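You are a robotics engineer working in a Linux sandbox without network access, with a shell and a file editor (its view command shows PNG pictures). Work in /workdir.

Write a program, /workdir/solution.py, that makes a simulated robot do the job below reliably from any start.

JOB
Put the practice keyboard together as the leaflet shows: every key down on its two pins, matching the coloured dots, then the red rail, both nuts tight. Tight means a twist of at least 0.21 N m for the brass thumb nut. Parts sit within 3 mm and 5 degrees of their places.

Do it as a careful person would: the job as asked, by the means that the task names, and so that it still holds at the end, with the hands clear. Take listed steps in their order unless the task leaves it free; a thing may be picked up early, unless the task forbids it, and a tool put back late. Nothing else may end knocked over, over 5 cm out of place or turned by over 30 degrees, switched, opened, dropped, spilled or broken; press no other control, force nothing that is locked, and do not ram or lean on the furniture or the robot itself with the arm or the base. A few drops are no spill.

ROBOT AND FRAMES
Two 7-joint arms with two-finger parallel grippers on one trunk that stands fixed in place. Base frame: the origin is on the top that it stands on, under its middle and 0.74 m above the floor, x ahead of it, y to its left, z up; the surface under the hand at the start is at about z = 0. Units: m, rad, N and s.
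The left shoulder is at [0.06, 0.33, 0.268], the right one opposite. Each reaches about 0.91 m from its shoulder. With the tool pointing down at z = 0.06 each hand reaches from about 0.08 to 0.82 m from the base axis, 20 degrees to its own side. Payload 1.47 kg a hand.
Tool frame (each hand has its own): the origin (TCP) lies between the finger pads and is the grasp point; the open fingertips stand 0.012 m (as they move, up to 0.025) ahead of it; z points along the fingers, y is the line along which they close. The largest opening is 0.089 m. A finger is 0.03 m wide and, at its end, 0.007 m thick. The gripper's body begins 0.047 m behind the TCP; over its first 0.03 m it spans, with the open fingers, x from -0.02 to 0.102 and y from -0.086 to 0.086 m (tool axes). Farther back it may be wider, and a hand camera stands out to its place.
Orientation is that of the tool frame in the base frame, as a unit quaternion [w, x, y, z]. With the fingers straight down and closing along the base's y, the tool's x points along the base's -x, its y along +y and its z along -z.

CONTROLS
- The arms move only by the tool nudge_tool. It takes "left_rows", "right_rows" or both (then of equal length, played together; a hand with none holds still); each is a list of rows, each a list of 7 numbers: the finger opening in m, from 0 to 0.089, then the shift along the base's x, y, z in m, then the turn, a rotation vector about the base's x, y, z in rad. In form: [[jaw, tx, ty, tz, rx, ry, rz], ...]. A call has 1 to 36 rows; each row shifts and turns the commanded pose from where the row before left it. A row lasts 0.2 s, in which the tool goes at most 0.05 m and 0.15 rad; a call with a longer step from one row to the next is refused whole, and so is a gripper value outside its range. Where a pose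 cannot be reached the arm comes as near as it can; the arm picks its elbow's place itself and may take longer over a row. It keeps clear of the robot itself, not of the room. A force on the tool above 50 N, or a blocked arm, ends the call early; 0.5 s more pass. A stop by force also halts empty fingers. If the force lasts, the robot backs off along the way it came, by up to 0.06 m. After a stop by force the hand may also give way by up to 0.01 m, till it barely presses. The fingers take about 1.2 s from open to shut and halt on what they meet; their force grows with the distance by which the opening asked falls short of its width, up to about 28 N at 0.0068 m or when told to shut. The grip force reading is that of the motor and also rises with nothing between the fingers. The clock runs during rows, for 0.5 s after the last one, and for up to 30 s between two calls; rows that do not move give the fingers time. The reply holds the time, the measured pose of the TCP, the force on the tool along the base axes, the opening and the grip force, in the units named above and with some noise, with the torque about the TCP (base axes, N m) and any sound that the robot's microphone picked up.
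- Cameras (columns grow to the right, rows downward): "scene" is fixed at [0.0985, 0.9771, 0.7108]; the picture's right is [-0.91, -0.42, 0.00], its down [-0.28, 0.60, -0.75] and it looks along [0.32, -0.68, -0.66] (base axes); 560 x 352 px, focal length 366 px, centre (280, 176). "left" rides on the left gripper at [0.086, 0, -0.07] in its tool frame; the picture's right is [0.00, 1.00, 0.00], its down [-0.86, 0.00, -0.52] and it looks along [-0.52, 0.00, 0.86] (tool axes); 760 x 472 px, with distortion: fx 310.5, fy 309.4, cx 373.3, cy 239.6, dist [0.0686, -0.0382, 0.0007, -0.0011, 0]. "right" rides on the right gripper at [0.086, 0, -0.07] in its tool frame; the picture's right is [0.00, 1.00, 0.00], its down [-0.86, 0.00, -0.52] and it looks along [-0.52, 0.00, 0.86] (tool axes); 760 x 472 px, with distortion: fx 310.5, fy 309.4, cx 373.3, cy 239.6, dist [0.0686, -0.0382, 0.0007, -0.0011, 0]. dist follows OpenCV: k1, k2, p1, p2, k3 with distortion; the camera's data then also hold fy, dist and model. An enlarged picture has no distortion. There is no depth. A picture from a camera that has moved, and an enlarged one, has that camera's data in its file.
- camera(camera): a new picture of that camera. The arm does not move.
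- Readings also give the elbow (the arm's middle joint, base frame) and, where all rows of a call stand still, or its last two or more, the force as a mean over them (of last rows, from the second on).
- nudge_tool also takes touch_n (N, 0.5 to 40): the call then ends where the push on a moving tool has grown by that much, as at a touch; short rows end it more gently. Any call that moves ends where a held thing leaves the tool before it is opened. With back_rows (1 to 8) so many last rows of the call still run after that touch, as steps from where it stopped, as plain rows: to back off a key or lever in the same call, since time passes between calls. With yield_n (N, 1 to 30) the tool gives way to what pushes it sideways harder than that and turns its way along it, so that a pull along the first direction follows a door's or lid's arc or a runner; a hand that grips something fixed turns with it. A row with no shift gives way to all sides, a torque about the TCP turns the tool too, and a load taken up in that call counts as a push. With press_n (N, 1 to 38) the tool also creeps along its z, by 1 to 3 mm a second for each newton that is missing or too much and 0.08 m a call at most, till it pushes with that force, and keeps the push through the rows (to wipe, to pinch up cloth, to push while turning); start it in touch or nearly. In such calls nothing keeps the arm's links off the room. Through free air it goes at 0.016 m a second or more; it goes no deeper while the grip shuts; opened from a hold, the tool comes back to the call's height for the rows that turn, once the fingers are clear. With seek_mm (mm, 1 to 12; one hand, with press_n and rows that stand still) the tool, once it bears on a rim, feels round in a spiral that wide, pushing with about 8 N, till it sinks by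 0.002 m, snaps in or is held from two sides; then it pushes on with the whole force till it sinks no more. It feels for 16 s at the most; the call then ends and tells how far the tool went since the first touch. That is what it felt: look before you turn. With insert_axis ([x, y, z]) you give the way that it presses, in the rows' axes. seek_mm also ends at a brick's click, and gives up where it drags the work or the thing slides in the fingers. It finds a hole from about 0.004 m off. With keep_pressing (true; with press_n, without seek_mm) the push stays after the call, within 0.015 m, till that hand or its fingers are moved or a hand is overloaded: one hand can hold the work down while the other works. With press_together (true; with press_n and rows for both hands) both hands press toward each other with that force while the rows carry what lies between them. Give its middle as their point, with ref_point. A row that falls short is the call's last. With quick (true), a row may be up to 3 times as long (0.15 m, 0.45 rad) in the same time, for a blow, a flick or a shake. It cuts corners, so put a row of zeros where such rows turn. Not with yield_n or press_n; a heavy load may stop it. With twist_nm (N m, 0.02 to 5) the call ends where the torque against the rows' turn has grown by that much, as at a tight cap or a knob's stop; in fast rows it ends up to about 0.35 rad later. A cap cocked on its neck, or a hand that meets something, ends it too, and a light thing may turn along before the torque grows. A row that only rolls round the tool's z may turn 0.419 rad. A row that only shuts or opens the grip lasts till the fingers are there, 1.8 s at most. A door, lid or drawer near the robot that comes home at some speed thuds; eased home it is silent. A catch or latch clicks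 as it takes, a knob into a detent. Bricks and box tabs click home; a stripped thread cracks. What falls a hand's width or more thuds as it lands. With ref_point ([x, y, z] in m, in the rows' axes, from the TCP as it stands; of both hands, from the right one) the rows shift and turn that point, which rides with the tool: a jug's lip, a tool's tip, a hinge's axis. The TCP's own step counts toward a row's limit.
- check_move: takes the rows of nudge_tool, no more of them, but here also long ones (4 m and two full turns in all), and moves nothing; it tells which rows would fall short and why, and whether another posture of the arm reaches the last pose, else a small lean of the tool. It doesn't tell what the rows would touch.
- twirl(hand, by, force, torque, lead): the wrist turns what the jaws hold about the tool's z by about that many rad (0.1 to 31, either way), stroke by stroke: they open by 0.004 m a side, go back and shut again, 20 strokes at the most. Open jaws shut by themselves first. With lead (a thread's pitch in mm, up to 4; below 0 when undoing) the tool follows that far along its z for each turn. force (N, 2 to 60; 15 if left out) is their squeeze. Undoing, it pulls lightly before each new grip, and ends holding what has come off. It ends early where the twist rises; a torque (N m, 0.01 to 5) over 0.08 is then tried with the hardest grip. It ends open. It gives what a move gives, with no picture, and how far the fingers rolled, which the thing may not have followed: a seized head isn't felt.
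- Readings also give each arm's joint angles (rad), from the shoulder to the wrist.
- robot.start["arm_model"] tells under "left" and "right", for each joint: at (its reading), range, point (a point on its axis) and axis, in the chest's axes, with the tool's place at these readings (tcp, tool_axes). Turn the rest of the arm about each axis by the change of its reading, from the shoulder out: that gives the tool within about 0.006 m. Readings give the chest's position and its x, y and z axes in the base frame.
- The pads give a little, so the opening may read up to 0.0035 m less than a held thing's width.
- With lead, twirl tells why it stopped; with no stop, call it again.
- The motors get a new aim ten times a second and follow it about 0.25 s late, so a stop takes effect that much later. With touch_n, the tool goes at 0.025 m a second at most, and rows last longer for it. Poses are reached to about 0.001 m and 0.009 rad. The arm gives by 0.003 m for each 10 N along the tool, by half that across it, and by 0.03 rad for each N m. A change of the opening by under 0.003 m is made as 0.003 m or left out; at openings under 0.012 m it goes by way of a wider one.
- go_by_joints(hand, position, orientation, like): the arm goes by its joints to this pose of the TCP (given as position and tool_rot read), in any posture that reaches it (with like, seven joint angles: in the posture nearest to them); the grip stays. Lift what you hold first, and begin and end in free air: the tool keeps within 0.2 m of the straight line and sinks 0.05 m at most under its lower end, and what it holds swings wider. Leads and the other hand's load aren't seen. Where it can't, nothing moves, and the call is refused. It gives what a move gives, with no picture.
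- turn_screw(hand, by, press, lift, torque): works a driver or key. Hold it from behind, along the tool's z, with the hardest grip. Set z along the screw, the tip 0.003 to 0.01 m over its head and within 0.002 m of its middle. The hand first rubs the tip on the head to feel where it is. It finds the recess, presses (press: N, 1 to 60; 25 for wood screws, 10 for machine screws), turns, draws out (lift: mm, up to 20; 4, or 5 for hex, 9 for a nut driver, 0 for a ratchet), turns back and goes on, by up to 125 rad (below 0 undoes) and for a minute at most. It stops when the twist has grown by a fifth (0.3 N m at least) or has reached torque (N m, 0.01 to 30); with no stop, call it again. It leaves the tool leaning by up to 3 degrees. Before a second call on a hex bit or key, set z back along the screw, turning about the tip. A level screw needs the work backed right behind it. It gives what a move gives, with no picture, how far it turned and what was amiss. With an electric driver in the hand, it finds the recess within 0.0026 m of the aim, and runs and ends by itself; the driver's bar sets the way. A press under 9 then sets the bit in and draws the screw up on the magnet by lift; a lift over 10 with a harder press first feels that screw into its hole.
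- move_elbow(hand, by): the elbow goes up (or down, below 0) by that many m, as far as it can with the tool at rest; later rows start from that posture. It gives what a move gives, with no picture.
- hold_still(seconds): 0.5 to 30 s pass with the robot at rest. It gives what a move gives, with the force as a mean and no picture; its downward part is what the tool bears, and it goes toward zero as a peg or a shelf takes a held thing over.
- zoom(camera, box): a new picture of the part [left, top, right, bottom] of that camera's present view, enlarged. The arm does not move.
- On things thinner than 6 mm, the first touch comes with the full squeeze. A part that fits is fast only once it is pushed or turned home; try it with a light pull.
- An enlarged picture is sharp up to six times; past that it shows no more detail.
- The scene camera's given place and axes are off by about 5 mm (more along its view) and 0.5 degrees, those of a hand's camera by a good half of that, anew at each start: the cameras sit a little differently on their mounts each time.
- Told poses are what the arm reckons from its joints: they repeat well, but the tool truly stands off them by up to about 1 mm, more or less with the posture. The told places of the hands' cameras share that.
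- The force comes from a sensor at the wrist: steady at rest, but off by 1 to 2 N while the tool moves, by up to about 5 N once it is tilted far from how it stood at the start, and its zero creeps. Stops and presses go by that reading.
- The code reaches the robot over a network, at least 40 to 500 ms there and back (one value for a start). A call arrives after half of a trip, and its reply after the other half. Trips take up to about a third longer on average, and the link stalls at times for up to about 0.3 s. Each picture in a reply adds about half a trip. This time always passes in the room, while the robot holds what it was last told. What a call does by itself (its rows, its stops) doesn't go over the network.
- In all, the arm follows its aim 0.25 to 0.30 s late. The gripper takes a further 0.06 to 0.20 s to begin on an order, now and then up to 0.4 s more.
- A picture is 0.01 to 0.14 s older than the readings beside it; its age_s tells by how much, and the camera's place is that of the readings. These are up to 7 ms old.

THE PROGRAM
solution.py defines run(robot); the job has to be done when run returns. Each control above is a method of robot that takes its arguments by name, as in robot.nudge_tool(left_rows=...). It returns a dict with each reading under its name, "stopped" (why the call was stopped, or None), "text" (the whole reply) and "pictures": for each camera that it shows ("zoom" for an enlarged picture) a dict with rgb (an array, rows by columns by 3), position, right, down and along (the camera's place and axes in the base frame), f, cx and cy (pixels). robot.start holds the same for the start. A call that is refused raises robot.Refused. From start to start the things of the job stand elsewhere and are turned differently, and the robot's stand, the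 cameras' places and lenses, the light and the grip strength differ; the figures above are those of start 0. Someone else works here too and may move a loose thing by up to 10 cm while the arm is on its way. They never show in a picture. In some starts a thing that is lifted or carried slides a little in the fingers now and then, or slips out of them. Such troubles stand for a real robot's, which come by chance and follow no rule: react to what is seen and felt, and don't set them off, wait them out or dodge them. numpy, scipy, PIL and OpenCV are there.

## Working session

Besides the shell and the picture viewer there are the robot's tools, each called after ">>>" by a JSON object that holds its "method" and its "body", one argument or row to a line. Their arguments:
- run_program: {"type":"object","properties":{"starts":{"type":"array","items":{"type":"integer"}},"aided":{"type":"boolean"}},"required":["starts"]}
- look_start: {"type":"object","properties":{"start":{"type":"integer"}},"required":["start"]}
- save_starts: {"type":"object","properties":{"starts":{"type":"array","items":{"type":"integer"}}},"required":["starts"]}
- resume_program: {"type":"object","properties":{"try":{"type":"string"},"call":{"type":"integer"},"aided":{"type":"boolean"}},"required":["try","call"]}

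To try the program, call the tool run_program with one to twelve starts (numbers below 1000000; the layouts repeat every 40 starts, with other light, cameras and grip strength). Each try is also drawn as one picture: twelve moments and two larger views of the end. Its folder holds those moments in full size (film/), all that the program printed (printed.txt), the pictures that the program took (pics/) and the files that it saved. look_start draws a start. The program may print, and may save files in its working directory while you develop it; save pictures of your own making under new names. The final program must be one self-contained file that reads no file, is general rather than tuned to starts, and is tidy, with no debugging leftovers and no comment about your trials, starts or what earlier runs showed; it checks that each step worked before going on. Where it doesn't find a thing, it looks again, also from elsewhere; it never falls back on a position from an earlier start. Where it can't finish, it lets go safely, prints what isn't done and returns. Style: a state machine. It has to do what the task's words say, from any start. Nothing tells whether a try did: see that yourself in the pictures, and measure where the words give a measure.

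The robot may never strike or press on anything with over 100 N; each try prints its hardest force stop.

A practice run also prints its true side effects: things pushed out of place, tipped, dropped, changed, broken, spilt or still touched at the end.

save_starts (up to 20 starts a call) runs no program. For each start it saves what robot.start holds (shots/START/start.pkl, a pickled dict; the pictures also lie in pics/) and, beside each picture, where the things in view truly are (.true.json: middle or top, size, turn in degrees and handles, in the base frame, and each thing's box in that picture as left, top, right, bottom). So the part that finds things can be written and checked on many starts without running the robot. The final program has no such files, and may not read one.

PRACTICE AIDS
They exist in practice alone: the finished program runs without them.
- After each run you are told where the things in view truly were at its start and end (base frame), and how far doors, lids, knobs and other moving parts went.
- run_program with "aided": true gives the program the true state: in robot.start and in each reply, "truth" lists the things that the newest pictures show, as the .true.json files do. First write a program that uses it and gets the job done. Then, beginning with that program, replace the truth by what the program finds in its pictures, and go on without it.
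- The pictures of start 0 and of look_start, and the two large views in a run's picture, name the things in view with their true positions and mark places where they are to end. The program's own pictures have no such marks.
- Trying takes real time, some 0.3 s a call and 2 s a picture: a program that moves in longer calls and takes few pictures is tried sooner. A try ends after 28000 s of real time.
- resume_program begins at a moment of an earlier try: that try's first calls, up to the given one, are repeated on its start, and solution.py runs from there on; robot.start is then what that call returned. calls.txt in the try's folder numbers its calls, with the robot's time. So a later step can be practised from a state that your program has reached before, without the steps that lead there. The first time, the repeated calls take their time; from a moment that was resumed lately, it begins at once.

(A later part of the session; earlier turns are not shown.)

```bash
cd /workdir && wc -l src/*.py && cat src/f_machine.py | head -420
```

```text
    90 src/a_base.py
   278 src/b_shapes.py
   446 src/c_vision.py
   301 src/d_arm.py
   252 src/e_job.py
   742 src/f_machine.py
  2109 total
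class Assembly:
    """The state machine. Each state is the method of its name and returns the next state."""

    def __init__(self, robot):
        self.robot = robot
        self.arms = [Arm(robot, "left"), Arm(robot, "right")]
        self.steps = leaflet()
        self.frame = None       # the frame's pose
        self.loose = []         # sightings of the parts that are not fitted yet
        self.leads = []         # places where a missing part may lie
        self.unfound = Counter()    # the parts that the last survey did not see
        self.viewed = np.zeros(TABLE_CELLS.shape[:2], bool)
        self.bare = np.zeros(TABLE_CELLS.shape[:2], bool)       # where the table's top has been seen
        self.field = None       # the table's cells among which the parts lay at first
        self.foreign = None     # those where other things stand, or the table has ended
        self.arm, self.step, self.plan = self.arms[0], self.steps[0], None
        self.held = None        # the part's pose in the hand, while one is held
        self.screw = None       # the hand's place on a nut that sits on its stud and is not tight yet
        self.placed = False     # whether the step's part has left the hand at its seat and awaits its check
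        self.failed = []        # hand poses at which a grasp came to nothing
        self.visits = Counter()

    def run(self):
        state = State.ORIENT
        while state is not State.FINISH and self.visits[state] < MOST_VISITS * (4 if state is State.CHOOSE else 1):
            self.visits[state] += 1
            try:
                state = getattr(self, state.name.lower())()
            except (Halted, self.robot.Refused):
                state = State.RECOVER
        self.finish()

    # ------------------------------------------------------------ what is where

    def needed(self):
        return Counter(step.kind for step in self.steps if not step.fitted)

    def missing(self):
        return self.needed() - Counter(seen.kind for seen in self.loose)

    def screens(self):
        """What stands in the frame and may hide other things."""
        return [(SHAPES[step.kind], self.frame @ step.seat) for step in self.steps if step.fitted]

    def things(self, but=None):
        """The frame and all parts whose places are known, as (shape, pose)."""
        loose = [(SHAPES[seen.kind], seen.pose) for seen in self.loose if seen is not but]
        return [(SHAPES["frame"], self.frame), *self.screens(), *loose]

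    def scenery(self):
        """These things, the table and what else stands there, as rows of a point and a material."""
        other = self.foreign | self.by_robot(0.003)
        columns = (TABLE_CELLS[other][:, None] + grid(0, 0, np.arange(0, CLUTTER_HEIGHT, 0.01))).reshape(-1, 3)
        pieces = [(TABLE_CELLS[~other], MATERIAL_NAMES.index("table")), (columns, MATERIAL_NAMES.index("any"))]
        pieces += [(apply(where, shape.skin[:, :3]), shape.skin[:, 6]) for shape, where in self.things()]
        return np.vstack([np.c_[points, np.broadcast_to(material, len(points))] for points, material in pieces])

    def obstacles(self, but=None):
        """Points on top of these things."""
        return np.vstack([apply(self.frame, PIN_TIPS), *(shape.roof(where) for shape, where in self.things(but))])

    def in_frame(self, points, margin=0.0):
        return (np.abs(apply(inverse(self.frame), points)[..., :2]) - margin < (0.15, 0.113)).all(-1)

    def by_robot(self, margin):
        """The table's cells under and round the arms' bases and the trunk."""
        return (np.linalg.norm(TABLE_CELLS[..., None, :2] - self.arm.posts, axis=-1) < FEET + margin).any(-1)

    def clutter(self):
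        """The cells under whatever else stands on the table."""
        return self.foreign & self.viewed

    def map_table(self):
        """Notes the parts' field, and broad patches where no view has shown the table though no part lies there."""
        points = self.obstacles()
        rightmost, leftmost = points[:, 1].min() - 0.02, points[:, 1].max() + 0.02
        self.field = within(TABLE_CELLS[..., :2], (0, rightmost), (FAR_LIMIT, leftmost))
        unseen = ~self.bare & (ndimage.distance_transform_edt(~on_cells(points)) * CELL > 0.02)
        unseen = ndimage.binary_closing(unseen, np.ones((5, 5)))
        broad = ndimage.binary_propagation(ndimage.binary_opening(unseen, np.ones((8, 8))), mask=unseen)
        shaded = self.by_robot(0.13) | within(TABLE_CELLS[..., :2], (0, -0.35), (0.25, 0.35))
        self.foreign = (broad | ndimage.binary_closing(broad, np.ones((13, 13)))) & ~shaded

    def take_stock(self, view, kinds, centre=None, radius=0.5):
        """Notes the parts of these kinds that a picture shows on the table, and returns them."""
        bare, shown = view.shows_table(TABLE_CELLS)
        self.viewed |= shown
        self.bare |= bare
        eye, nearer = view.camera[:3, 3], 1 - np.array([[FELT_Z], [STUD_TIP_Z]]) * MM / view.camera[2, 3]
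        found = [seen for kind in kinds for seen in detect(view, kind, centre, radius)
                 if believable(seen) and min(arm.polar(seen.pose)[0] for arm in self.arms) < 0.8
                 and not (self.screens() and self.in_frame(eye + nearer * (seen.pose[:3, 3] - eye)).any())]
        for seen in found:
            def same(other):
                near = apart(other.pose, seen.pose) < 0.018
                return other.kind == seen.kind and (near or seen.kind not in ("black", "nut"))
            if all(other.merit < seen.merit for other in self.loose if same(other)):
                self.loose = [other for other in self.loose if not same(other)] + [seen]
        return found

    def find_missing(self, views, cells, kinds):
        """The best account that a part of one of these kinds gives of what some pictures show over some cells."""
        scenery = self.scenery()
        remainders = [Remainder(view, scenery) for view in views]
        cells = cells & ~self.by_robot(0.008) & ~ndimage.binary_dilation(self.foreign, iterations=3)
        points = (TABLE_CELLS[cells][:, None] + grid(0, 0, np.arange(0.008, 0.11, 0.008))).reshape(-1, 3)
        low = points[:, 2] < 0.035
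        found = [find_anyhow(remainders, kind, points[low | self.in_frame(points, 0.1 * (kind != "nut"))])
                 for kind in kinds]
        for seen in found:
            seen.count *= (cells & on_cells(seen.middle[None])).any()
        return max(found, key=lambda seen: seen.count * max(seen.colour, 0))

    def lose(self, part):
        self.loose = [seen for seen in self.loose if seen is not part]
        self.leads.append(part.middle)

    def holds_part(self):
        return self.arm.jaw == 0 and self.arm.opening > 0.005

    def see_held(self, view):
        """Measures the part in the fingers; tells whether it was seen there."""
        kind, pads = self.plan.part.kind, backed(self.plan.grasp.hand, -0.02)
        slides = [pads @ pose((x * MM, 0, z * MM), 0, pitch) @ inverse(pads)
                  for x, z, pitch in grid((-14, -7, 0, 7, 14), (-4, 0), (-0.15, 0, 0.15))]
        seen = search(view, kind, view.hand @ self.held, slides, RAIL_IN_HAND if kind == "rail" else IN_HAND)
        found = seen.share > 0.5 and seen.ends > 0.4
        if found:
            self.held = inverse(view.hand) @ seen.pose
        return found

    def see_frame(self, view, screens=()):
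        """Measures the frame again; tells whether it was seen at or near its last place."""
        screens = [*self.screens(), *screens]
        seen = search(view, "dots", self.frame, ROUND_ABOUT, STANDING, screens, 0.7)
        found = seen.share > 0.6 and seen.count > 60
        if found:
            self.frame = refit(view, "frame", seen.pose, STANDING, 1.5 * MM, screens).pose
        return found

    def find_frame(self):
        """Looks for the frame from higher up, in case it has been moved."""
        place = apply(self.frame, (DOTS_X * MM, 0.12 * np.cos(2.0 * sum(self.visits.values())), 0))
        self.arm.travel(self.arm.lookout(place, heading(self.arm.aim), 0.06, 0.45), self.load())
        for seen in detect(self.arm.look(), "dots", self.frame[:2, 3], 0.3)[:1]:
            if believable(seen):
                self.frame = flat(seen.pose)

    def load(self):
        return () if self.held is None else apply(self.held, SHAPES[self.plan.part.kind].corners)

    # ------------------------------------------------------------ planning

    def ways(self, part, arm):
        """Grasps of a part, each with the seat that it serves, if any, and what speaks against it."""
        kind, seat = part.kind, self.step.seat
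        places = () if part.astray else fitting_places(kind)
        for along in places:
            against = abs(along - places[0])
            if kind == "nut":
                for yaw in np.arange(16) * np.pi / 8:
                    turn = arm.side * np.pi / 2 - heading(self.frame) - yaw
                    yield side_grasp(kind, 0, 0, yaw), seat @ pose(yaw=turn), 0
            elif kind == "rail":
                for turn in (0, np.pi):
                    yield side_grasp(kind, along), seat @ pose(yaw=turn), against
                    yield side_grasp(kind, -along, 0, np.pi), seat @ pose(yaw=turn), against
            else:
                yield side_grasp(kind, along), seat, against
        if kind == "nut":
            yield from ((grasp, None, 1 + against) for grasp, against in turning_grasps(part.pose))
            return
        for quarter in (0, 1, -1, 2):
            if (part.pose @ pose(roll=quarter * np.pi / 2))[2, 2] < 0.55:
                continue
            for along, yaw, pitch in itertools.product(moving_places(kind), (0, np.pi), (0, 0.25, -0.25, 0.5, -0.5)):
                against = 1 + 3 * abs(along) + abs(pitch) + 0.5 * abs(quarter)
                yield side_grasp(kind, along, quarter, yaw, pitch), None, against
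        if part.middle[2] < 0.03 and not self.in_frame(part.middle):
            others = np.vstack([self.obstacles(part), TABLE_CELLS[self.foreign | self.by_robot(0.04)]])
            yield from ((push, None, 3 + against) for push, against in pushes(part, others))

    def plans(self, part, arm):
        """The ways to take a part that are in an arm's reach, with their costs."""
        points = np.vstack([self.obstacles(part), TABLE_CELLS[::2, ::2].reshape(-1, 3) - (0, 0, 0.003)])
        points, clutter = (points[np.linalg.norm(points[:, :2] - part.middle[:2], axis=1) < 0.26]
                           for points in (points, TABLE_CELLS[self.clutter()] + (0, 0, CLUTTER_HEIGHT)))
        margins = (0.009, 0.006, 0.003) if part.astray else (0.006, 0.002) if part.kind == "nut" else (0.0035, 0.002)
        if part.kind == "nut" and (self.by_robot(0.03) & on_cells(part.middle[None])).any():
            margins = (0.03,)       # wide open, the fingers pass on either side of the post
        stances = [(margin, 0, 100 * (margins[0] - margin)) for margin in margins]
        if part.kind != "nut":
            stances += [(0.003, roll, stances[-1][2] + 2 * abs(roll)) for roll in (0.1, -0.1, 0.2, -0.2)]
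        for grasp, seat, cost in self.ways(part, arm):
            hand = part.pose @ grasp.hand
            reach = onward = np.linalg.norm(apply(hand, WRIST)[:2] - arm.shoulder)
            if seat is None:
                cost += 0.5 * arm.strain(hand)
            else:
                pick, place = arm.polar(hand), arm.polar(self.frame @ seat @ grasp.hand)
                onward = place[0]
                cost += 0.02 * abs(pick[2] - place[2]) + 0.02 * abs(place[2] - np.pi)
                if arm.too_far(self.frame @ seat @ grasp.hand):
                    continue
            if reach < NEAREST or hand[2, 2] < 0.6 or arm.too_far(hand) or arm.too_far(backed(hand, HOVER)):
                continue
            cost += max(reach, onward) + 2 * max(0.26 - reach, 0) + 2 * (1 - hand[2, 2])
            cost += 100 * max(arm.intrusion(hand), arm.intrusion(approach(hand)))
            for margin, roll, against in stances if grasp.width else [(0, 0, 0)]:
                plan = Plan(cost + against, part, arm, grasp, grasp.width + 2 * margin, seat, roll)
                way = [plan.hand] if grasp.width else line(hand, pose(grasp.stroke) @ hand, 0.02) + [hand]
                room = min(gripper_clearance(there, plan.opening, points) for there in way)
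                plan.cost += 20 * max(0.006 - room, 0) + 1000 * min(max(0.0015 - room, 0), 0.006)
                plan.cost += 150 * min(max(-gripper_clearance(plan.hand, plan.opening, clutter), 0), 0.02)
                plan.cost += 2 * sum(alike(other, plan.hand) for other in self.failed)
                yield plan
                if room > 0.003:
                    break

    def best_plan(self, parts, arms):
        """The cheapest plan that an arm can carry out; that arm is given the room for it."""
        plans = [plan for part in parts for arm in arms for plan in self.plans(part, arm)]
        tried = []
        for plan in sorted(plans, key=lambda plan: plan.cost):
            if len(tried) == MOST_PLANS:
                break
            if any(other.arm is plan.arm and alike(other.hand, plan.hand) for other in tried):
                continue
            tried.append(plan)
            self.use(plan.arm)
            plan.arm.jaw = plan.opening
            from_posts = np.linalg.norm(plan.arm.posts - plan.hand[:2, 3], axis=1).min()
            easy = from_posts > 0.27 and plan.arm.polar(plan.hand)[0] < 0.6 and plan.hand[2, 2] > 0.99
            if easy or plan.arm.can_reach(plan.hand, 0.13 * (plan.part.kind != "nut")):
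                return plan
        return None

    def free_spot(self, hand):
        """A pose on the table for the held part, with room round it and in easy reach of the hand that holds it so."""
        free = self.field & self.bare & ~on_cells(self.obstacles()) & ~self.by_robot(0.04)
        room = ndimage.distance_transform_edt(np.pad(free, 1))[1:-1, 1:-1] * CELL
        room = np.minimum(room, ndimage.distance_transform_edt(~self.clutter()) * CELL / 3)
        fitter = min(self.arms, key=lambda other: other.polar(self.frame @ self.step.seat)[0])
        places, spots = TABLE_CELLS[::2, ::2].reshape(-1, 3), []
        gripper = apply(hand, MM * np.array(grid((-112, -70), (-25, 25), 63) + grid((-15, 15), (-30, 30), -25)))
        outline = np.vstack([SHAPES[self.plan.part.kind].corners, gripper[gripper[:, 2] < 0.09]])
        for yaw in heading(self.frame) + np.arange(12) * np.pi / 6:
            turned = pose(yaw=yaw)
            under = (places[:, None] + apply(turned, outline) - TABLE_CELLS[0, 0]) / CELL
            least = ndimage.map_coordinates(room, [under[..., 0], under[..., 1]], order=0).min(1)
            cost = 30 * np.maximum(0.03 - least, 0) + 0.03 * abs(wrap(yaw - heading(self.frame)))
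            cost += 0.3 * np.linalg.norm(places[:, :2] - self.frame[:2, 3], axis=1)
            cost += self.arm.strain(turned @ hand, places)
            for user, wrist in ((self.arm, apply(turned @ hand, WRIST)), (fitter, np.zeros(3))):
                reach = np.linalg.norm((places + wrist)[:, :2] - user.shoulder, axis=1)
                from_posts = np.linalg.norm((places + wrist)[:, None, :2] - user.posts, axis=-1).min(1)
                cost += 20 * np.maximum(np.abs(reach - 0.44) - 0.19, 0) + 20 * np.maximum(0.21 - from_posts, 0)
            spots.append((cost.min(), pose(places[cost.argmin()], yaw)))
        spots = [spot for _, spot in sorted(spots, key=lambda entry: entry[0])]
        untried = [spot for spot in spots if not any(alike(other, spot @ hand) for other in self.failed)]
        return next((spot for spot in untried[:6] if self.arm.can_reach(spot @ hand)), (untried + spots)[0])

    def release_pose(self):
        """The held part's pose in the frame as it is let go."""
        if self.step.kind == "nut":
            return raised(self.plan.seat, 0.004)
        return self.plan.seat if self.step.kind == "rail" else key_release(self.step, self.held)

    def stroke_yaws(self):
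        """The hand's headings through one clockwise stroke on the nut."""
        bearing = self.arm.polar(self.screw)[1] + 0.15 * self.arm.side
        return np.linspace(*sorted((bearing, 1.75 * self.arm.side), reverse=True), 20)

    # ------------------------------------------------------------ small actions

    def park(self, arm):
        parked = pose((0.25, 0.62 * arm.side, HIGH), 1.3 * arm.side)
        if np.linalg.norm(arm.aim[:3, 3] - parked[:3, 3]) > 0.02:
            arm.rise_to(HIGH - 0.1)
            arm.unwind()
            arm.rise_to(HIGH)
            arm.travel(parked)
            arm.take_posture(parked, PARKED_JOINTS)

    def use(self, arm):
        """Makes room for one arm by parking the other at its own side."""
        for self.arm in self.arms:
            if self.arm is not arm:
                self.park(self.arm)
        self.arm = arm

    def let_go(self):
        self.held = None
        self.arm.grip(self.arm.opening + 0.006)

    def adopt(self, plan):
        """Returns the state that begins to carry out a plan."""
        self.plan = plan
        return State.GRASP if plan.grasp.width else State.PUSH

    def lift(self):
        """Takes the held part up, clear of the things on the table; a nut goes back the way the hand came."""
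        if self.plan.part.kind == "nut" and self.arm.aim[2, 3] < CARRY_HEIGHT - 0.04:
            self.arm.move(self.arm.drawn_in(approach(self.arm.aim)))
        lowest = apply(self.arm.aim, self.load())[:, 2].min()
        self.arm.rise_to(max(CARRY_HEIGHT, self.arm.aim[2, 3] + 0.11 - lowest))

    def panorama(self):
        """Yields pictures of the whole table, each time from slightly different places."""
        aside = 0.03 * np.sin(2.0 * (self.visits[State.ORIENT] + self.visits[State.SURVEY] - 1))
        for arm in self.arms:
            arm.jaw = OPEN
            arm.rise_to(HIGH)
        for arm in sorted(self.arms, key=lambda arm: arm is not self.arm):
            self.use(arm)
            arm.unwind()
            for x, y, yaw in LOOKOUTS:
                arm.follow(arm.route(camera_over((x + abs(aside), (y + aside) * arm.side, 0.46), yaw * arm.side, 0.3)))
                yield arm.look()

    def circle(self, place, back, height):
        """Pictures of a place from four sides."""
        self.use(min(self.arms, key=lambda arm: abs(np.linalg.norm(place[:2] - arm.shoulder) - 0.42)))
        arm, views = self.arm, []
        arm.jaw = OPEN
        arm.unwind()
        turns = 0.7 + 0.25 * np.sin(2.0 * self.visits[State.HUNT]) + np.arange(4) * 1.45
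        for turn in turns[::-1] if arm.polar(arm.aim)[2] > np.pi else turns:
            arm.follow(arm.route(arm.lookout(place, arm.polar(pose(place))[1] + turn * arm.side, back, height)))
            views.append(arm.look())
        return views

    def examine(self, views, place):
        """Settles what lies round a place, from several pictures of it."""
        near = [seen for seen in self.loose if np.linalg.norm((seen.middle - place)[:2]) < 0.2]
        self.loose = [seen for seen in self.loose if seen not in near]
        self.loose += filter(None, (confirm_standing(views, seen) for seen in near))
        cells = np.linalg.norm((TABLE_CELLS - place)[..., :2], axis=-1) < 0.22
        while self.missing():
            seen = self.find_missing(views, cells, self.missing())
            if seen.colour < BORNE_OUT * (1 + (seen.kind == "nut")) or seen.count < 0.07 * len(SHAPES[seen.kind].skin):
                break
            self.loose.append(confirm_standing(views, seen) or seen)

    # ------------------------------------------------------------ states

    def orient(self):
        """Looks for the frame, by its row of coloured dots."""
        for view in self.panorama():
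            for seen in filter(believable, detect(view, "dots")):
                self.frame = flat(seen.pose)
                return State.CALIBRATE
        return State.ORIENT

    def calibrate(self):
        """Finds how each camera sits on its hand, from the frame seen under several turns."""
        for arm in self.arms:
            if arm.calibrated:
                continue
            self.use(arm)
            arm.unwind()
            views, frames = [], {}
            for x, y, z, yaw, tilt in STUDY:
                arm.follow(arm.route(pose(self.frame[:3, 3]) @ camera_over((x, y * arm.side, z), yaw * arm.side, tilt)))
                views.append(view := arm.look())
                dots = detect(view, "dots", self.frame[:2, 3], 0.2)
                guess = next((seen.pose for seen in dots if seen.colour > 0.6), self.frame)
                seen = search(view, "frame", flat(guess), ROUND_ABOUT, UNCALIBRATED, enough=0.72)
                if seen.share > 0.6:
                    self.frame = frames[view] = refit(view, "frame", seen.pose, UNCALIBRATED).pose
            if len(frames) < 3:
                return State.ORIENT
            mount_error, frame, share = find_mount_error(views, frames)
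            if share < 0.6:
                return State.ORIENT
            arm.mount_error, arm.calibrated, self.frame = mount_error, True, frame
        return State.SURVEY

    def survey(self):
        """Looks over the whole table for the loose parts."""
        self.loose, views = [], []
        for view in self.panorama():
            views.append(view)
            self.take_stock(view, self.needed())
        found, self.loose = sorted(self.loose, key=lambda seen: -seen.share * seen.colour), []
        for seen in found:
            if self.missing()[seen.kind]:
                self.loose.append(seen)
        if self.field is None:
            self.map_table()
        self.unfound = self.missing()
        traces = [self.find_missing(views, self.viewed, [kind]) for kind in self.unfound]
        self.leads = [trace.middle for trace in traces if trace.count > 0]
        return State.CHOOSE

    def choose(self):
        """Takes the leaflet's next step, and settles the part and the arm for it. Fallen parts are seen to first."""
        step = next((step for step in self.steps if not step.fitted), None)
        if step is None:
            return State.FINISH
        if step is not self.step:
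            self.step, self.visits, self.failed = step, Counter(), []
        self.arm.rise_to(CARRY_HEIGHT)
        self.unfound &= self.missing()
        if self.missing() and self.leads:
            return State.HUNT
        self.leads = []
        if self.missing() - self.unfound:
            return State.SURVEY
        astray = sorted((seen for seen in self.loose if seen.astray), key=lambda seen: -seen.middle[2])
        for parts in [*([seen] for seen in astray), [seen for seen in self.loose if seen.kind == step.kind]]:
            plan = self.best_plan(parts, self.arms)
            if plan is not None:
                first = self.adopt(plan)
                return first if plan.part.astray else State.LOCATE
        return State.SURVEY

    def hunt(self):
        """Looks round a place where a missing part may lie, any way up and on top of anything.
```

```bash
cd /workdir && sed -n 420,742p src/f_machine.py
```

```text
        A fallen part that is found off the pictures' middle, or is small, gets a second and closer look.
        """
        place = self.leads.pop()
        views = self.circle(place, 0.13, 0.35)
        self.examine(views, place)
        for seen in self.loose:
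            off = np.linalg.norm((seen.middle - place)[:2])
            if seen.astray and off < 0.3 and (off > 0.07 or seen.kind == "nut"):
                closer = self.circle(seen.middle, *((0.11, 0.24) if seen.kind == "nut" else (0.13, 0.33)))
                self.examine(views + closer, seen.middle)
                break
        return State.CHOOSE

    def locate(self):
        """Looks at the chosen part and its neighbours from close by, and from elsewhere if it is not there."""
        arm, expected = self.arm, self.plan.part
        arm.jaw = OPEN
        arm.unwind()
        self.loose.remove(expected)
        yaw = heading(self.plan.hand) + 0.6 * np.sin(2.0 * self.visits[State.HUNT])
        for turn, back, height in ((0, 0.06, 0.26), (0.8, 0.1, 0.45)):
            arm.follow(arm.route(arm.lookout(expected.pose[:3, 3], yaw + turn, back, height)))
            view = arm.look()
            found = self.take_stock(view, [expected.kind], expected.pose[:2, 3], 0.28)
            if self.missing()[expected.kind]:
                found += filter(None, [confirm_standing([view], expected)])
            near = [seen for seen in found if apart(seen.pose, expected.pose) < 0.02]
            if near or not self.missing()[expected.kind]:
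                break
        if not near:
            self.leads.append(expected.middle)
            return State.CHOOSE
        part = near[0]
        self.loose = [seen for seen in self.loose if seen.kind != part.kind or apart(seen.pose, part.pose) > 0.018]
        for other in self.loose:
            if apart(other.pose, part.pose) < 0.25 and not other.astray:
                seen = refit(view, other.kind, flat(other.pose), reach=7 * MM)
                if seen.share > 0.6 and seen.count > 40:
                    other.pose = seen.pose
        self.loose.append(part)
        plan = self.best_plan([part], [arm])
        if plan is None:
            self.failed.append(self.plan.hand)
            return State.CHOOSE
        return self.adopt(plan)

    def push(self):
        """Pushes a part that the fingers cannot get round out into the open, where it is looked for afresh."""
        arm, plan = self.arm, self.plan
        arm.unwind()
        self.failed.append(plan.hand)
        if self.close_on_part():
            arm.feel(pose(plan.grasp.stroke) @ arm.aim)
            plan.part.pose = pose(plan.grasp.stroke) @ plan.part.pose
        self.lose(plan.part)
        arm.withdraw()
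        return State.CHOOSE

    def grasp(self):
        """Grips the part. One that is missed more than once is looked for afresh."""
        arm, plan = self.arm, self.plan
        arm.unwind()
        self.failed.append(plan.hand)
        holding = self.close_on_part() and arm.opening > 0.008
        as_planned = abs(arm.opening - plan.grasp.width) < 0.004
        if not holding or not (as_planned or plan.part.astray):
            arm.grip(max(arm.opening + 0.004 * (arm.jaw == 0), plan.opening))
            arm.withdraw()
            if plan.part.astray or len(self.failed) > 1:
                self.lose(plan.part)
            return State.CHOOSE
        self.failed.pop()
        self.loose.remove(plan.part)
        self.held = inverse(plan.grasp.hand)
        if plan.seat is not None:
            return State.CARRY
        return State.HANDOVER if plan.grasp.quarter and as_planned else State.SHIFT

    def close_on_part(self):
        """Goes down to the part, checks its place once more if it is to be fitted, and shuts the fingers."""
        arm, plan = self.arm, self.plan
        arm.jaw = plan.opening
        arm.travel(approach(plan.hand))
        if arm.feel(backed(plan.hand, HOVER)) > NEAR_ENOUGH:
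            return False
        if plan.seat is not None:
            view = arm.look()
            if plan.part.kind == "nut" and upturned_nut([view], flat(plan.part.pose)):
                plan.part.astray = True
                return False
            seen = refit(view, plan.part.kind, flat(plan.part.pose), reach=3 * MM)
            if seen.share < 0.5 or seen.colour < 0.2 or seen.ends < 0.4 or apart(seen.pose, plan.part.pose) > 0.004:
                return False
            plan.part.pose = flat(seen.pose)
        if arm.feel(plan.hand) > NEAR_ENOUGH:
            return False
        arm.grip(0)
        return True

    def handover(self):
        """Rights a toppled part by a quarter turn: held out aslant, it passes to the other hand by its next face."""
        giver, plan, given = self.arm, self.plan, self.plan.grasp
        taker = next(arm for arm in self.arms if arm is not giver)
        way = -np.copysign(1, given.along)
        quarter = given.quarter - np.sign(given.quarter)
        taken = side_grasp(plan.part.kind, given.along + 0.11 * way, quarter, np.pi * (way > 0))
        aslant = pose(roll=-(given.quarter + taken.quarter) * np.pi / 4)
        between = aslant @ pose((-(given.along + taken.along) / 2, 0, 0))
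        where = max((pose(MEETING, yaw) @ between for yaw in (0, np.pi)),
                    key=lambda option: (option @ given.hand)[1, 2] * giver.side)
        self.lift()
        giver.travel(where @ given.hand, self.load())
        taker.jaw = taken.width + 0.035
        taker.travel(backed(where @ taken.hand, 0.09))
        if taker.feel(where @ taken.hand) < NEAR_ENOUGH:
            taker.grip(0)
        passed = taker.jaw == 0 and abs(taker.opening - taken.width) < 0.005
        if passed:
            self.arm, self.held, plan.arm, plan.grasp = taker, inverse(taken.hand), taker, taken
        free = giver if passed else taker
        free.grip(free.opening + 0.025)
        free.withdraw(0.09)
        self.use(self.arm)
        return State.HANDOVER if passed and taken.quarter else State.SHIFT

    def shift(self):
        """Sets the part down at a free spot. Unless it is then sure to stand upright, it is looked for afresh."""
        arm, kind, grasp = self.arm, self.plan.part.kind, self.plan.grasp
        lying = raised(grasp.lying, -apply(grasp.lying, SHAPES[kind].skin[:, :3])[:, 2].min())
        self.lift()
        spot = self.free_spot(lying @ grasp.hand)
        self.failed.append(spot @ lying @ grasp.hand)
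        arm.bring(raised(spot @ lying @ grasp.hand, 0.12), self.load())
        if not self.holds_part():
            return State.RECOVER
        sure = lying[2, 2] > 0.99 and abs(arm.opening - grasp.width) < 0.004
        sure = sure and not (kind == "nut" and self.plan.part.astray) and self.see_held(arm.look())
        if arm.feel(raised(spot @ lying, -0.001) @ inverse(self.held)) > NEAR_ENOUGH and not arm.reply["stopped"]:
            raise Halted
        self.failed.pop()
        self.let_go()
        self.loose.append(Sighting(kind, spot))
        if not sure:
            self.lose(self.loose[-1])
        arm.withdraw()
        return State.CHOOSE

    def carry(self):
        """Brings the part over the frame and measures both in one picture."""
        arm, kind, again = self.arm, self.step.kind, self.visits[State.CARRY] - 1
        hand = self.plan.seat @ self.plan.grasp.hand
        aside = 0.6 * hand[1, 3] + 0.03 * np.sin(2.0 * again)
        over = self.frame @ camera_over((-0.04, aside, 0.27), heading(hand), 0.4)
        self.lift()
        arm.bring(over, self.load())
        view = arm.look()
        if not self.holds_part() or not self.see_held(view):
            return State.RECOVER
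        if not self.see_frame(view, [(SHAPES[kind], view.hand @ self.held)]) and again % 3 < 2:
            self.find_frame()
            return State.CARRY
        return State.LOWER

    def lower(self):
        """Lowers the part on its pins or studs, feeling round over their tips where the fit is close."""
        arm, kind, again = self.arm, self.step.kind, self.visits[State.LOWER] - 1
        goal = self.release_pose()
        tips = (STUD_TIP_Z if kind in ("rail", "nut") else PIN_TIP_Z) * MM - goal[2, 3]
        snags, radius, lean, ends = [(tips - 0.004, tips + 0.002)], again % 5 * 0.45 * MM, 0, [(0, 0, 0)]
        if kind == "rail":
            snags, radius = [(tips - 0.013, tips + 0.005)], 0.8 * MM + radius / 2
            lean, ends = -0.03 * np.sign(self.plan.grasp.along), grid((-STUD_Y * MM, STUD_Y * MM), 0, 0)
        elif kind == "nut":
            radius = 0
        else:
            snags, ends = snags + [(0, 0.007)], grid((-0.105, 0), 0, 0)
        top = snags[0][1]
        arm.move(self.frame @ raised(goal, top + 0.004) @ pose(pitch=lean) @ inverse(self.held))
        if not self.see_held(arm.look()):
            return State.RECOVER
        goal = self.release_pose()
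        way = [self.frame @ part @ inverse(self.held) for part in descent(goal, top, snags, radius, lean)]
        if kind != "nut":
            arm.follow(way, touch_n=TOUCH + 2 * (radius > 0))
        else:
            arm.feel(way[-1], 0.001, 9)
            arm.stir(way[-1])
        view = arm.look()
        if not self.holds_part():
            return State.RECOVER
        seen = self.see_held(view)
        short = (apply(inverse(self.frame) @ view.hand @ self.held, ends) - apply(goal, ends))[:, 2].max()
        if not seen or short > (0.005 if kind == "rail" else 0.003 if kind != "nut" else 0.004):
            arm.move(raised(arm.aim, top + 0.01), 0.01)
            return State.SHIFT if again % 5 == 4 else State.CARRY
        if kind == "nut":
            self.screw = pose((arm.hand @ self.held)[:3, 3] + (0, 0, self.plan.grasp.hand[2, 3]))
            return State.SPIN
        return State.RELEASE

    def spin(self):
        """Screws the nut down stroke by stroke, till the twist rises in two strokes in a row."""
        arm, lowest, yaws = self.arm, self.step.seat[2, 3] + self.plan.grasp.hand[2, 3], self.stroke_yaws()
        if self.held is None:
            arm.jaw = self.plan.opening
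            arm.travel(raised(self.screw @ pose(yaw=yaws[0]), 0.04))
            arm.feel(self.screw @ pose(yaw=yaws[0]))
        stops = 0
        for _ in range(MOST_STROKES):
            push = arm.reading("force") * (1, 1, 0)
            if np.linalg.norm(push) > FIRM:
                self.screw = pose(GIVE * push) @ self.screw     # the hand turns beside the stud
            self.let_go()
            arm.move(self.screw @ pose(yaw=yaws[0]))
            arm.grip(0)
            if abs(arm.opening - self.plan.grasp.width) > 0.004:
                self.leads.append(self.screw[:3, 3])
                self.screw = None
                return State.RECOVER
            sunk = np.minimum(PITCH * (yaws[0] - yaws) / (2 * np.pi), max(self.screw[2, 3] - lowest, 0))
            way = [self.screw @ pose((0, 0, -z), yaw) for yaw, z in zip(yaws[1:], sunk[1:])]
            arm.follow(way, twist_nm=SNUG)
            self.screw = raised(self.screw, -np.interp(-heading(arm.hand), -yaws, sunk))
            stops = stops + 1 if "torque" in (arm.reply["stopped"] or "") else 0
            if stops == 2:
                break
        self.let_go()
        return State.TIGHTEN

    def tighten(self):
        """Gives the nut its last turn with the fingertips pressed on its wheel, and measures the twist that it holds.

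        In a grip on the knurl the twist reads unsteadily, and weak fingers slip before the nut is tight.
        """
        arm, start = self.arm, self.screw @ pose(yaw=self.stroke_yaws()[0])
        arm.move(raised(arm.aim, 0.02), 0.01)
        arm.jaw = 0.012
        arm.move(raised(start, 0.02))
        arm.feel(raised(start, 0.003), 0.001)
        tight = arm.reply["stopped"] and arm.wring(TIGHT)
        arm.follow(line(arm.aim, raised(self.screw, 0.02) @ pose(yaw=heading(arm.hand)), 0.003))
        return State.RELEASE if tight else State.SPIN

    def release(self):
        self.placed = True
        self.let_go()
        self.arm.withdraw()
        return State.INSPECT

    def inspect(self):
        """Looks whether the part lies in its seat. If three views do not show it there, it is fitted anew."""
        arm, step, again = self.arm, self.step, (self.visits[State.INSPECT] - 1) % 3
        y = step.seat[1, 3]
        aside = 0.4 * y if step.kind in ("rail", "nut") else y - np.copysign(0.11, y)
        yaw = heading(self.plan.seat @ self.plan.grasp.hand) + (0, 0.4, -0.4)[again]
        arm.rise_to(0.14)
        arm.travel(self.frame @ camera_over((-0.045, aside, 0.27 + 0.02 * again), yaw, 0.4))
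        view = arm.look()
        framed = self.see_frame(view, [(SHAPES[step.kind], self.frame @ step.seat)])
        seat = self.frame @ step.seat
        seen = refit(view, step.kind, seat, SEATED, screens=self.screens())
        points = SHAPES[step.kind].corners
        off = apply(inverse(seat) @ seen.pose, points) - points
        down = off[:, 2].max() < (0.002 if step.kind == "nut" else 0.0045)
        step.fitted = seen.share > 0.6 and seen.colour > 0.12 and down and np.abs(off[:, :2]).max() < 0.003
        if not step.fitted and not framed:
            self.find_frame()
        if not step.fitted and (again < 2 or not framed):
            return State.INSPECT
        self.placed = False
        if step.fitted:
            self.screw = None
            return State.CHOOSE
        self.leads.append(seat[:3, 3])
        return State.CHOOSE if self.screw is None else State.SPIN

    def recover(self):
        """After a move that was stopped or a part that is not where it was: backs off and takes stock."""
        arm = self.arm
        arm.grip(arm.jaw)
        if self.held is not None and not self.holds_part():
            print(f"While fitting {self.step.name}, a part has slipped out of the {arm.name} hand.")
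            self.leads.append(apply(arm.hand @ self.held, SHAPES[self.plan.part.kind].middle))
            self.held = None
            self.placed = self.plan.seat is not None and self.step.kind != "nut" and self.in_frame(self.leads[-1])
        if self.held is None:
            arm.grip(min(max(arm.opening + 0.004, 0.015), OPEN))
        with suppress(Halted):
            arm.rise_to(np.clip(arm.aim[2, 3] + 0.03, CARRY_HEIGHT, HIGH), 0.02)
        self.use(arm)
        arm.unwind(self.load())
        if self.held is not None:
            return State.SHIFT if self.plan.seat is None or self.visits[State.RECOVER] % 2 == 0 else State.CARRY
        if self.placed:
            return State.INSPECT
        if self.screw is not None:
            return State.SPIN
        if not all(arm.calibrated for arm in self.arms):
            return State.ORIENT
        return State.SURVEY if self.field is None else State.CHOOSE

    def finish(self):
        """Puts down what is still held, takes the hands away and tells what is not done."""
        for _ in range(4):
            try:
                if self.held is not None and self.holds_part():
                    self.shift()
                for arm in self.arms:
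                    self.park(arm)
                break
            except (Halted, self.robot.Refused):
                with suppress(Halted, self.robot.Refused):
                    self.recover()
        else:
            print("A hand could not be moved clear.")
        for step in self.steps:
            if not step.fitted:
                print(f"Not done: {step.name}")


def run(robot):
    Assembly(robot).run()
```

```bash
cd /workdir && grep -n -i "trial\|earlier run\|start [0-9]\|starts\|debug\|todo\|print(" solution.py; awk 'length>120' solution.py | wc -l; python3 -m pyflakes solution.py 2>&1 | head; cat src/d_arm.py
```

```text
769:    scores, starts = evidence(remainders, skin[:60], poses, 0.1)[0], []
771:        starts.append(poses[scores.argmax()])
772:        scores[np.linalg.norm(a - starts[-1][:3, 3], axis=1) < 0.04] = -np.inf
773:    axis = best_of([polish(start, (2, 2, 1.5, 1.5, 1), 0.2) for start in starts], 0.4)
2069:            print(f"While fitting {self.step.name}, a part has slipped out of the {arm.name} hand.")
2102:            print("A hand could not be moved clear.")
2105:                print(f"Not done: {step.name}")
0
python3.13: No module named pyflakes


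# ---------------------------------------------------------------- moving

OPEN = 0.089
TOUCH, FIRM = 4.0, 3.0  # N: a rise that counts as a touch, and a reading that is more than noise
PRESS = 39.0            # N with which the fingertips bear on a thing to turn it
GIVE = 0.00015          # m by which the arm gives sideways for each N; along the tool it gives twice that or more
ROW_SHIFT, ROW_TURN, MOST_ROWS = 0.048, 0.145, 36
LEAST_WRIST = -0.6      # the wrist's turn from the arm's bearing lies within one circle from here
ARM_LENGTH, WRIST_HEIGHT, WRIST_OFFSET = 0.632, 0.247, 0.076    # shoulder to wrist; wrist above and beside the TCP
CAMERA_PLACE = np.array([-0.086, 0, 0.07])
HAND_OUTLINE = MM * np.vstack([grid((-105, 40), (-50, 50), 50), grid(0, (-86, 86), 50), grid(0, 0, -25),
                               ring(50, 130), ring(65, 230)])
USUAL_JOINTS = [0.6, -0.6, -0.2, 2.3, -0.1, 1.4]    # all but the last
PARKED_JOINTS = [0.4, -0.9, -0.8, 2.0, -0.6, 1.8, -2.2]     # these leave the other arm the most room
HIGH = 0.37             # above everything on the table
CARRY_HEIGHT, HOVER = 0.17, 0.05
FEET = np.array([0.062, 0.062, 0.047])      # radii of the arms' bases and the trunk
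POST_RADIUS = 0.095     # kept round these three posts
FAR_LIMIT = 0.52        # beyond this x, the hand goes no farther out than a move's ends lie


def camera_over(place, yaw, tilt):
    """The hand pose that puts the camera at a place; a tilt of 0.54 looks straight down."""
    return pose(place, yaw, tilt) @ pose(-CAMERA_PLACE)


def backed(hand, distance):
    return hand @ pose((0, 0, distance))


def approach(hand):
    """The pose from which the hand comes down to another, along its fingers."""
    return backed(hand, max(CARRY_HEIGHT - hand[2, 3], HOVER + 0.04) / hand[2, 2])


def leant(hand, roll):
    """A hand pose, rolled sideways about its fingertips."""
    return backed(backed(hand, -0.021) @ pose(roll=roll), 0.021)


def step_between(a, b):
    return np.r_[b[:3, 3] - a[:3, 3], Rotation.from_matrix(b[:3, :3] @ a[:3, :3].T).as_rotvec()]


def stepped(start, step):
    out = twist(step)
    out[:3, :3], out[:3, 3] = out[:3, :3] @ start[:3, :3], start[:3, 3] + step[:3]
    return out


def line(start, end, pace=ROW_SHIFT):
    """Poses straight from one to another, a row and `pace` apart at most."""
    step = step_between(start, end)
    count = int(max(np.linalg.norm(step[:3]) / pace, np.linalg.norm(step[3:]) / (ROW_TURN + 0.004))) + 1
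    return [stepped(start, step * k / count) for k in range(1, count + 1)]


class Halted(Exception):
    """A move through free air did not get to its end."""


class Arm:
    """One arm with its gripper and camera. `aim` is the hand pose last commanded."""

    def __init__(self, robot, name):
        self.robot, self.name, self.reply = robot, name, robot.start
        self.side = 1 if name == "left" else -1
        shoulders = {hand: np.add(model["point"][0], robot.start["chest position"])[:2]
                     for hand, model in robot.start["arm_model"].items() if hand in ("left", "right")}
        self.shoulder, self.shoulder_height = shoulders[name], robot.start["chest position"][2]
        self.posts = np.array([*shoulders.values(), robot.start["chest position"][:2]])
        self.aim, self.jaw = self.hand, OPEN
        self.mount_error, self.calibrated = np.zeros(6), False
        self.gains = white_balance(robot.camera(camera=name)["pictures"][name])

    def reading(self, name):
        return np.array(self.reply[f"{self.name}_{name}"], float)

    @property
    def hand(self):
        tool = np.eye(4)
        tool[:3, :3] = Rotation.from_quat(np.roll(self.reading("tool_rot"), -1)).as_matrix()
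        tool[:3, 3] = self.reading("position")
        return tool @ TOOL_TO_HAND

    @property
    def opening(self):
        return float(self.reading("gripper_width"))

    def look(self):
        picture = self.robot.camera(camera=self.name)["pictures"][self.name]
        return View(picture, self.hand, self.opening, self.mount_error, self.gains)

    def rows(self, poses):
        return [[self.jaw, *map(float, step_between(a, b))] for a, b in zip([self.aim, *poses], poses)]

    def follow(self, poses, **options):
        """Goes through hand poses, a row each; tells whether the hand got to the last."""
        rows = self.rows([each for a, b in zip([self.aim, *poses], [*poses, poses[-1]]) for each in line(a, b, 0.0495)])
        for first in range(0, len(rows), MOST_ROWS):
            self.reply = self.robot.nudge_tool(**{f"{self.name}_rows": rows[first:first + MOST_ROWS]}, **options)
            cut_short = bool(self.reply["stopped"]) or "out of reach" in self.reply["text"]
            if cut_short:
                break
        miss = step_between(poses[-1], self.hand)
        arrived = not self.reply["stopped"] and np.linalg.norm(miss[:3]) < 0.003 and np.linalg.norm(miss[3:]) < 0.03
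        if not cut_short and np.linalg.norm(self.reading("force")) > FIRM:
            self.aim = poses[-1]        # the arm gives under a push, and springs back after it
        else:
            self.aim = stepped(poses[-1], 0.25 * miss) if arrived and not cut_short else self.hand
        return arrived

    def grip(self, opening):
        self.jaw = float(opening)
        self.follow([self.aim])

    def move(self, target, pace=ROW_SHIFT):
        if not self.follow(line(self.aim, target, pace)):
            raise Halted

    def feel(self, target, pace=0.0025, force=TOUCH):
        """Goes slowly toward a pose till something is touched; returns by how much it fell short."""
        way = line(self.aim, target, pace)
        self.follow(way[:-6][1::2] + way[-6:], touch_n=force)
        return np.linalg.norm(self.hand[:3, 3] - target[:3, 3])

    def stir(self, goal):
        """Presses the held part on the tip under it, and goes round in widening circles till it sinks to a pose.

        If the tip has caught the part and pulls it aside, the circles begin anew round that spot.
        """
        radius = 0.8
        for _ in range(5):
            if self.hand[2, 3] - goal[2, 3] < 0.0035:
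                break
            middle = raised(goal, self.aim[2, 3] - goal[2, 3])
            circle = [pose(MM * point) @ middle for point in ring(radius, 0, 12)]
            self.follow([*circle, circle[0], middle], press_n=4)
            self.aim, radius = raised(goal, self.hand[2, 3] - goal[2, 3]), radius + 0.6
            if np.linalg.norm(self.reading("force")[:2]) > 2 * FIRM:
                goal, radius = pose((self.hand - self.aim)[:3, 3]) @ goal, 0.4

    def wring(self, enough):
        """Bears down on what the fingertips touch and turns it clockwise, till it has twice held a twist at rest.

        Tells whether it has. The arm gives under the load, so each step also keeps the hand level and over its spot.
        """
        spot, unloaded, held = self.hand[:3, 3], self.reading("ft_torque")[2], 0
        for _ in range(15):
            force, off = self.reading("force"), step_between(pose(spot, heading(self.hand)), self.hand)
            held += self.reading("ft_torque")[2] - unloaded + np.cross(off[:3], force)[2] > enough
            if held == 2:
                return True
            deeper, turn = 2.5 * GIVE * min(PRESS - force[2], 12), 0.15 * (force[2] > 0.8 * PRESS)
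            step = np.r_[2 * GIVE * force[:2] - 0.5 * off[:2], -deeper, -off[3:5], -turn]
            self.follow([stepped(self.aim, step * k / 3) for k in (1, 2, 3)])
            if self.reply["stopped"] or np.linalg.norm(self.hand[:3, 3] - spot) > 0.005:
                break
        return False

    def withdraw(self, distance=0.04):
        self.move(self.drawn_in(backed(self.aim, distance)), 0.015)

    def rise_to(self, height, pace=ROW_SHIFT):
        """Goes straight up, or aslant and out from among the posts if the robot itself is in the way."""
        for ahead in (0, max(0.25 - self.aim[0, 3], 0)):
            above = self.drawn_in(pose((ahead, 0, height - self.aim[2, 3])) @ self.aim)
            if self.aim[2, 3] > height - 0.003 or self.follow(line(self.aim, above, pace)):
                return
            if "out of reach" not in self.reply["text"]:
                break
        raise Halted

    def wound_up(self, slack=1.3):
        """Whether the shoulder or the wrist has turned far from its usual posture over many moves."""
        shoulder, _, upper_arm, _, forearm = self.reading("joint angles")[:5]
        return max(abs(shoulder - USUAL_JOINTS[0]), abs(upper_arm) + 0.15, abs(forearm)) > slack

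    def take_posture(self, target, joints):
        """Goes to a pose in the posture nearest to some joint angles, if the arm finds a way there."""
        turn = np.roll(Rotation.from_matrix((target @ TOOL_TO_HAND)[:3, :3]).as_quat(), 1)
        with suppress(self.robot.Refused):
            self.reply = self.robot.go_by_joints(hand=self.name, position=target[:3, 3].tolist(),
                                                 orientation=turn.tolist(), like=list(map(float, joints)))
            self.aim = self.hand

    def unwind(self, load=()):
        """Takes the arm back to its usual posture, if it has wound up.

        A shoulder that has turned over comes back only from farther out, where the upper arm stands upright.
        """
        wrist = np.clip(self.polar(self.aim)[2], 0.5, 5)
        usual, farther = (self.from_polar((reach, -0.3 * self.side, wrist, HIGH, 0, 0)) for reach in (0.29, 0.45))
        for start, end in ((usual, usual), (farther, usual), (farther, farther)):
            if self.wound_up():
                with suppress(Halted):
                    self.rise_to(HIGH - 0.1)
                self.follow(self.route(start, load))
                self.take_posture(end, [*USUAL_JOINTS, wrist - np.pi])

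    def polar(self, hand):
        """A hand pose as reach and bearing from the shoulder, wrist turn, height, pitch and roll."""
        away = hand[:2, 3] - self.shoulder
        bearing = np.arctan2(away[1], away[0])
        yaw, pitch, roll = Rotation.from_matrix(hand[:3, :3]).as_euler("ZYX")
        wrist = (self.side * (yaw - bearing) - LEAST_WRIST) % (2 * np.pi) + LEAST_WRIST
        return np.array([np.linalg.norm(away), bearing, wrist, hand[2, 3], pitch, roll])

    def from_polar(self, polar):
        reach, bearing, wrist, height, pitch, roll = polar
        place = self.shoulder + reach * np.array([np.cos(bearing), np.sin(bearing)])
        return pose((*place, height), bearing + self.side * wrist, pitch, roll)

    def strain(self, hand, shifts=(0, 0, 0)):
        """How near the wrist comes to its stop or to being straight at a hand pose, or at shifted copies of it."""
        away = (hand[:3, 3] + shifts)[..., :2] - self.shoulder
        wrist = (self.side * (heading(hand) - np.arctan2(away[..., 1], away[..., 0])) - LEAST_WRIST) % (2 * np.pi)
        return np.maximum(np.abs(wrist - 3.3) - 2.5, 0) + np.maximum(-unit(away) @ hand[:2, 2] - 0.15, 0)

    def too_far(self, hand):
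        x, y, z = apply(inverse(hand), (*self.shoulder, self.shoulder_height))
        return np.hypot(np.hypot(x, y) - WRIST_OFFSET, z - WRIST_HEIGHT) > ARM_LENGTH

    def drawn_in(self, hand):
        """A hand pose, brought as much nearer to the shoulder as the arm's length demands."""
        inward = pose((*0.004 * unit(self.shoulder - hand[:2, 3]), 0))
        for _ in range(100):
            if not self.too_far(hand):
                break
            hand = inward @ hand
        return hand

    def intrusion(self, hand, body=HAND_OUTLINE, far=1.0, berth=0.0):
        """How deep the hand comes beyond `far` along x, or into the room kept round the posts and the other arm."""
        points, radii = apply(hand, body), POST_RADIUS + berth * (self.posts[:, 1] * self.side < -0.1)
        into_post = (radii - np.linalg.norm(points[:, None, :2] - self.posts, axis=-1)).max(-1)
        beyond = (points[:, 0] - far) * (points[:, 2] < 0.3)
        return max((into_post * (points[:, 2] < 0.42)).max(), beyond.max(), 0)

    def lookout(self, place, yaw, back, height):
        """A hand pose from which the camera looks at a place on the table, as near to the wish as the room allows."""
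        def candidate(turn, farther):
            tilt = 0.54 - np.arctan2(back + farther, height)
            hand = pose((*place[:2], 0), yaw + turn) @ camera_over((-back - farther, 0, height), 0, tilt)
            reach, _, wrist = self.polar(hand)[:3]
            awkward = self.intrusion(hand, far=FAR_LIMIT + 0.02, berth=0.045) + max(0.24 - reach, 0)
            awkward += apart(hand, self.drawn_in(hand)) + 0.02 * (wrist < 0.1 or wrist > 5.4)
            return 0.06 * abs(turn) + abs(farther) + 10 * awkward, hand

        options = itertools.product(np.arange(-6, 6) * np.pi / 6, (0, 0.06, 0.12, 0.18))
        return min((candidate(*option) for option in options), key=lambda entry: entry[0])[1]

    def sweep(self, corners):
        """Hand poses, a row apart, through corners given in polar form."""
        poses = []
        for a, b in zip(corners, corners[1:]):
            reach, bearing, wrist, height, pitch, roll = b - a
            way = np.linalg.norm([reach, bearing * max(a[0], b[0]), height])
            turn = np.linalg.norm([bearing + self.side * wrist, abs(pitch) + abs(roll)])
            count = int(max(way / ROW_SHIFT, turn / ROW_TURN, abs(wrist) / (1.5 * ROW_TURN))) + 1
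            poses += [self.from_polar(a + (b - a) * k / count) for k in range(1, count + 1)]
        return poses

    def route(self, target, load=()):
        """A way to a pose that keeps the hand and its load off the robot and the far side of the table."""
        target = self.drawn_in(target)
        start, end = self.polar(self.aim), self.polar(target)
        by_joint = self.reading("joint angles")[6] + np.pi - 0.2
        start[2] = by_joint + wrap(start[2] - by_joint)
        routes = [self.sweep([start, end])]
        for x, y in itertools.product((0.26, 0.32, 0.38), np.linspace(self.aim[1, 3], target[1, 3], 4)):
            turning = []
            for hand, corner in ((self.aim, start), (target, end)):
                there = self.polar(pose((x, y, max(start[3], end[3])), heading(hand)))
                there[2] = np.clip(corner[2] + wrap(there[2] - corner[2]), LEAST_WRIST, LEAST_WRIST + 2 * np.pi)
                turning.append(there)
            if 0.22 < turning[0][0] < 0.66:
                routes.append(self.sweep([start, *turning, end]))
        body = np.vstack([HAND_OUTLINE, np.reshape(load, (-1, 3))])
        far = max(FAR_LIMIT, apply(self.aim, body)[:, 0].max(), apply(target, body)[:, 0].max())
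        return min(routes, key=lambda way: len(way) + 1e5 * sum(self.intrusion(at, body, far, 0.02) ** 2 for at in way))

    def travel(self, target, load=()):
        if not self.follow(self.route(target, load)):
            raise Halted

    def bring(self, target, load):
        """Travels with a load, and does so again from the usual posture if the joints end near their stops."""
        self.travel(target, load)
        if self.wound_up(2.1):
            self.unwind(load)
            self.travel(target, load)

    def can_reach(self, target, lift=0.13):
        """Whether the arm gets down to a pose along the fingers, and from there straight up."""
        way = self.route(approach(target))
        way = way[(len(way) - 1) % 3::3] + [backed(target, HOVER), target, raised(target, lift)]
        reply = self.robot.check_move(**{f"{self.name}_rows": self.rows(way[-MOST_ROWS:])})
        return "every row is in reach" in reply
```

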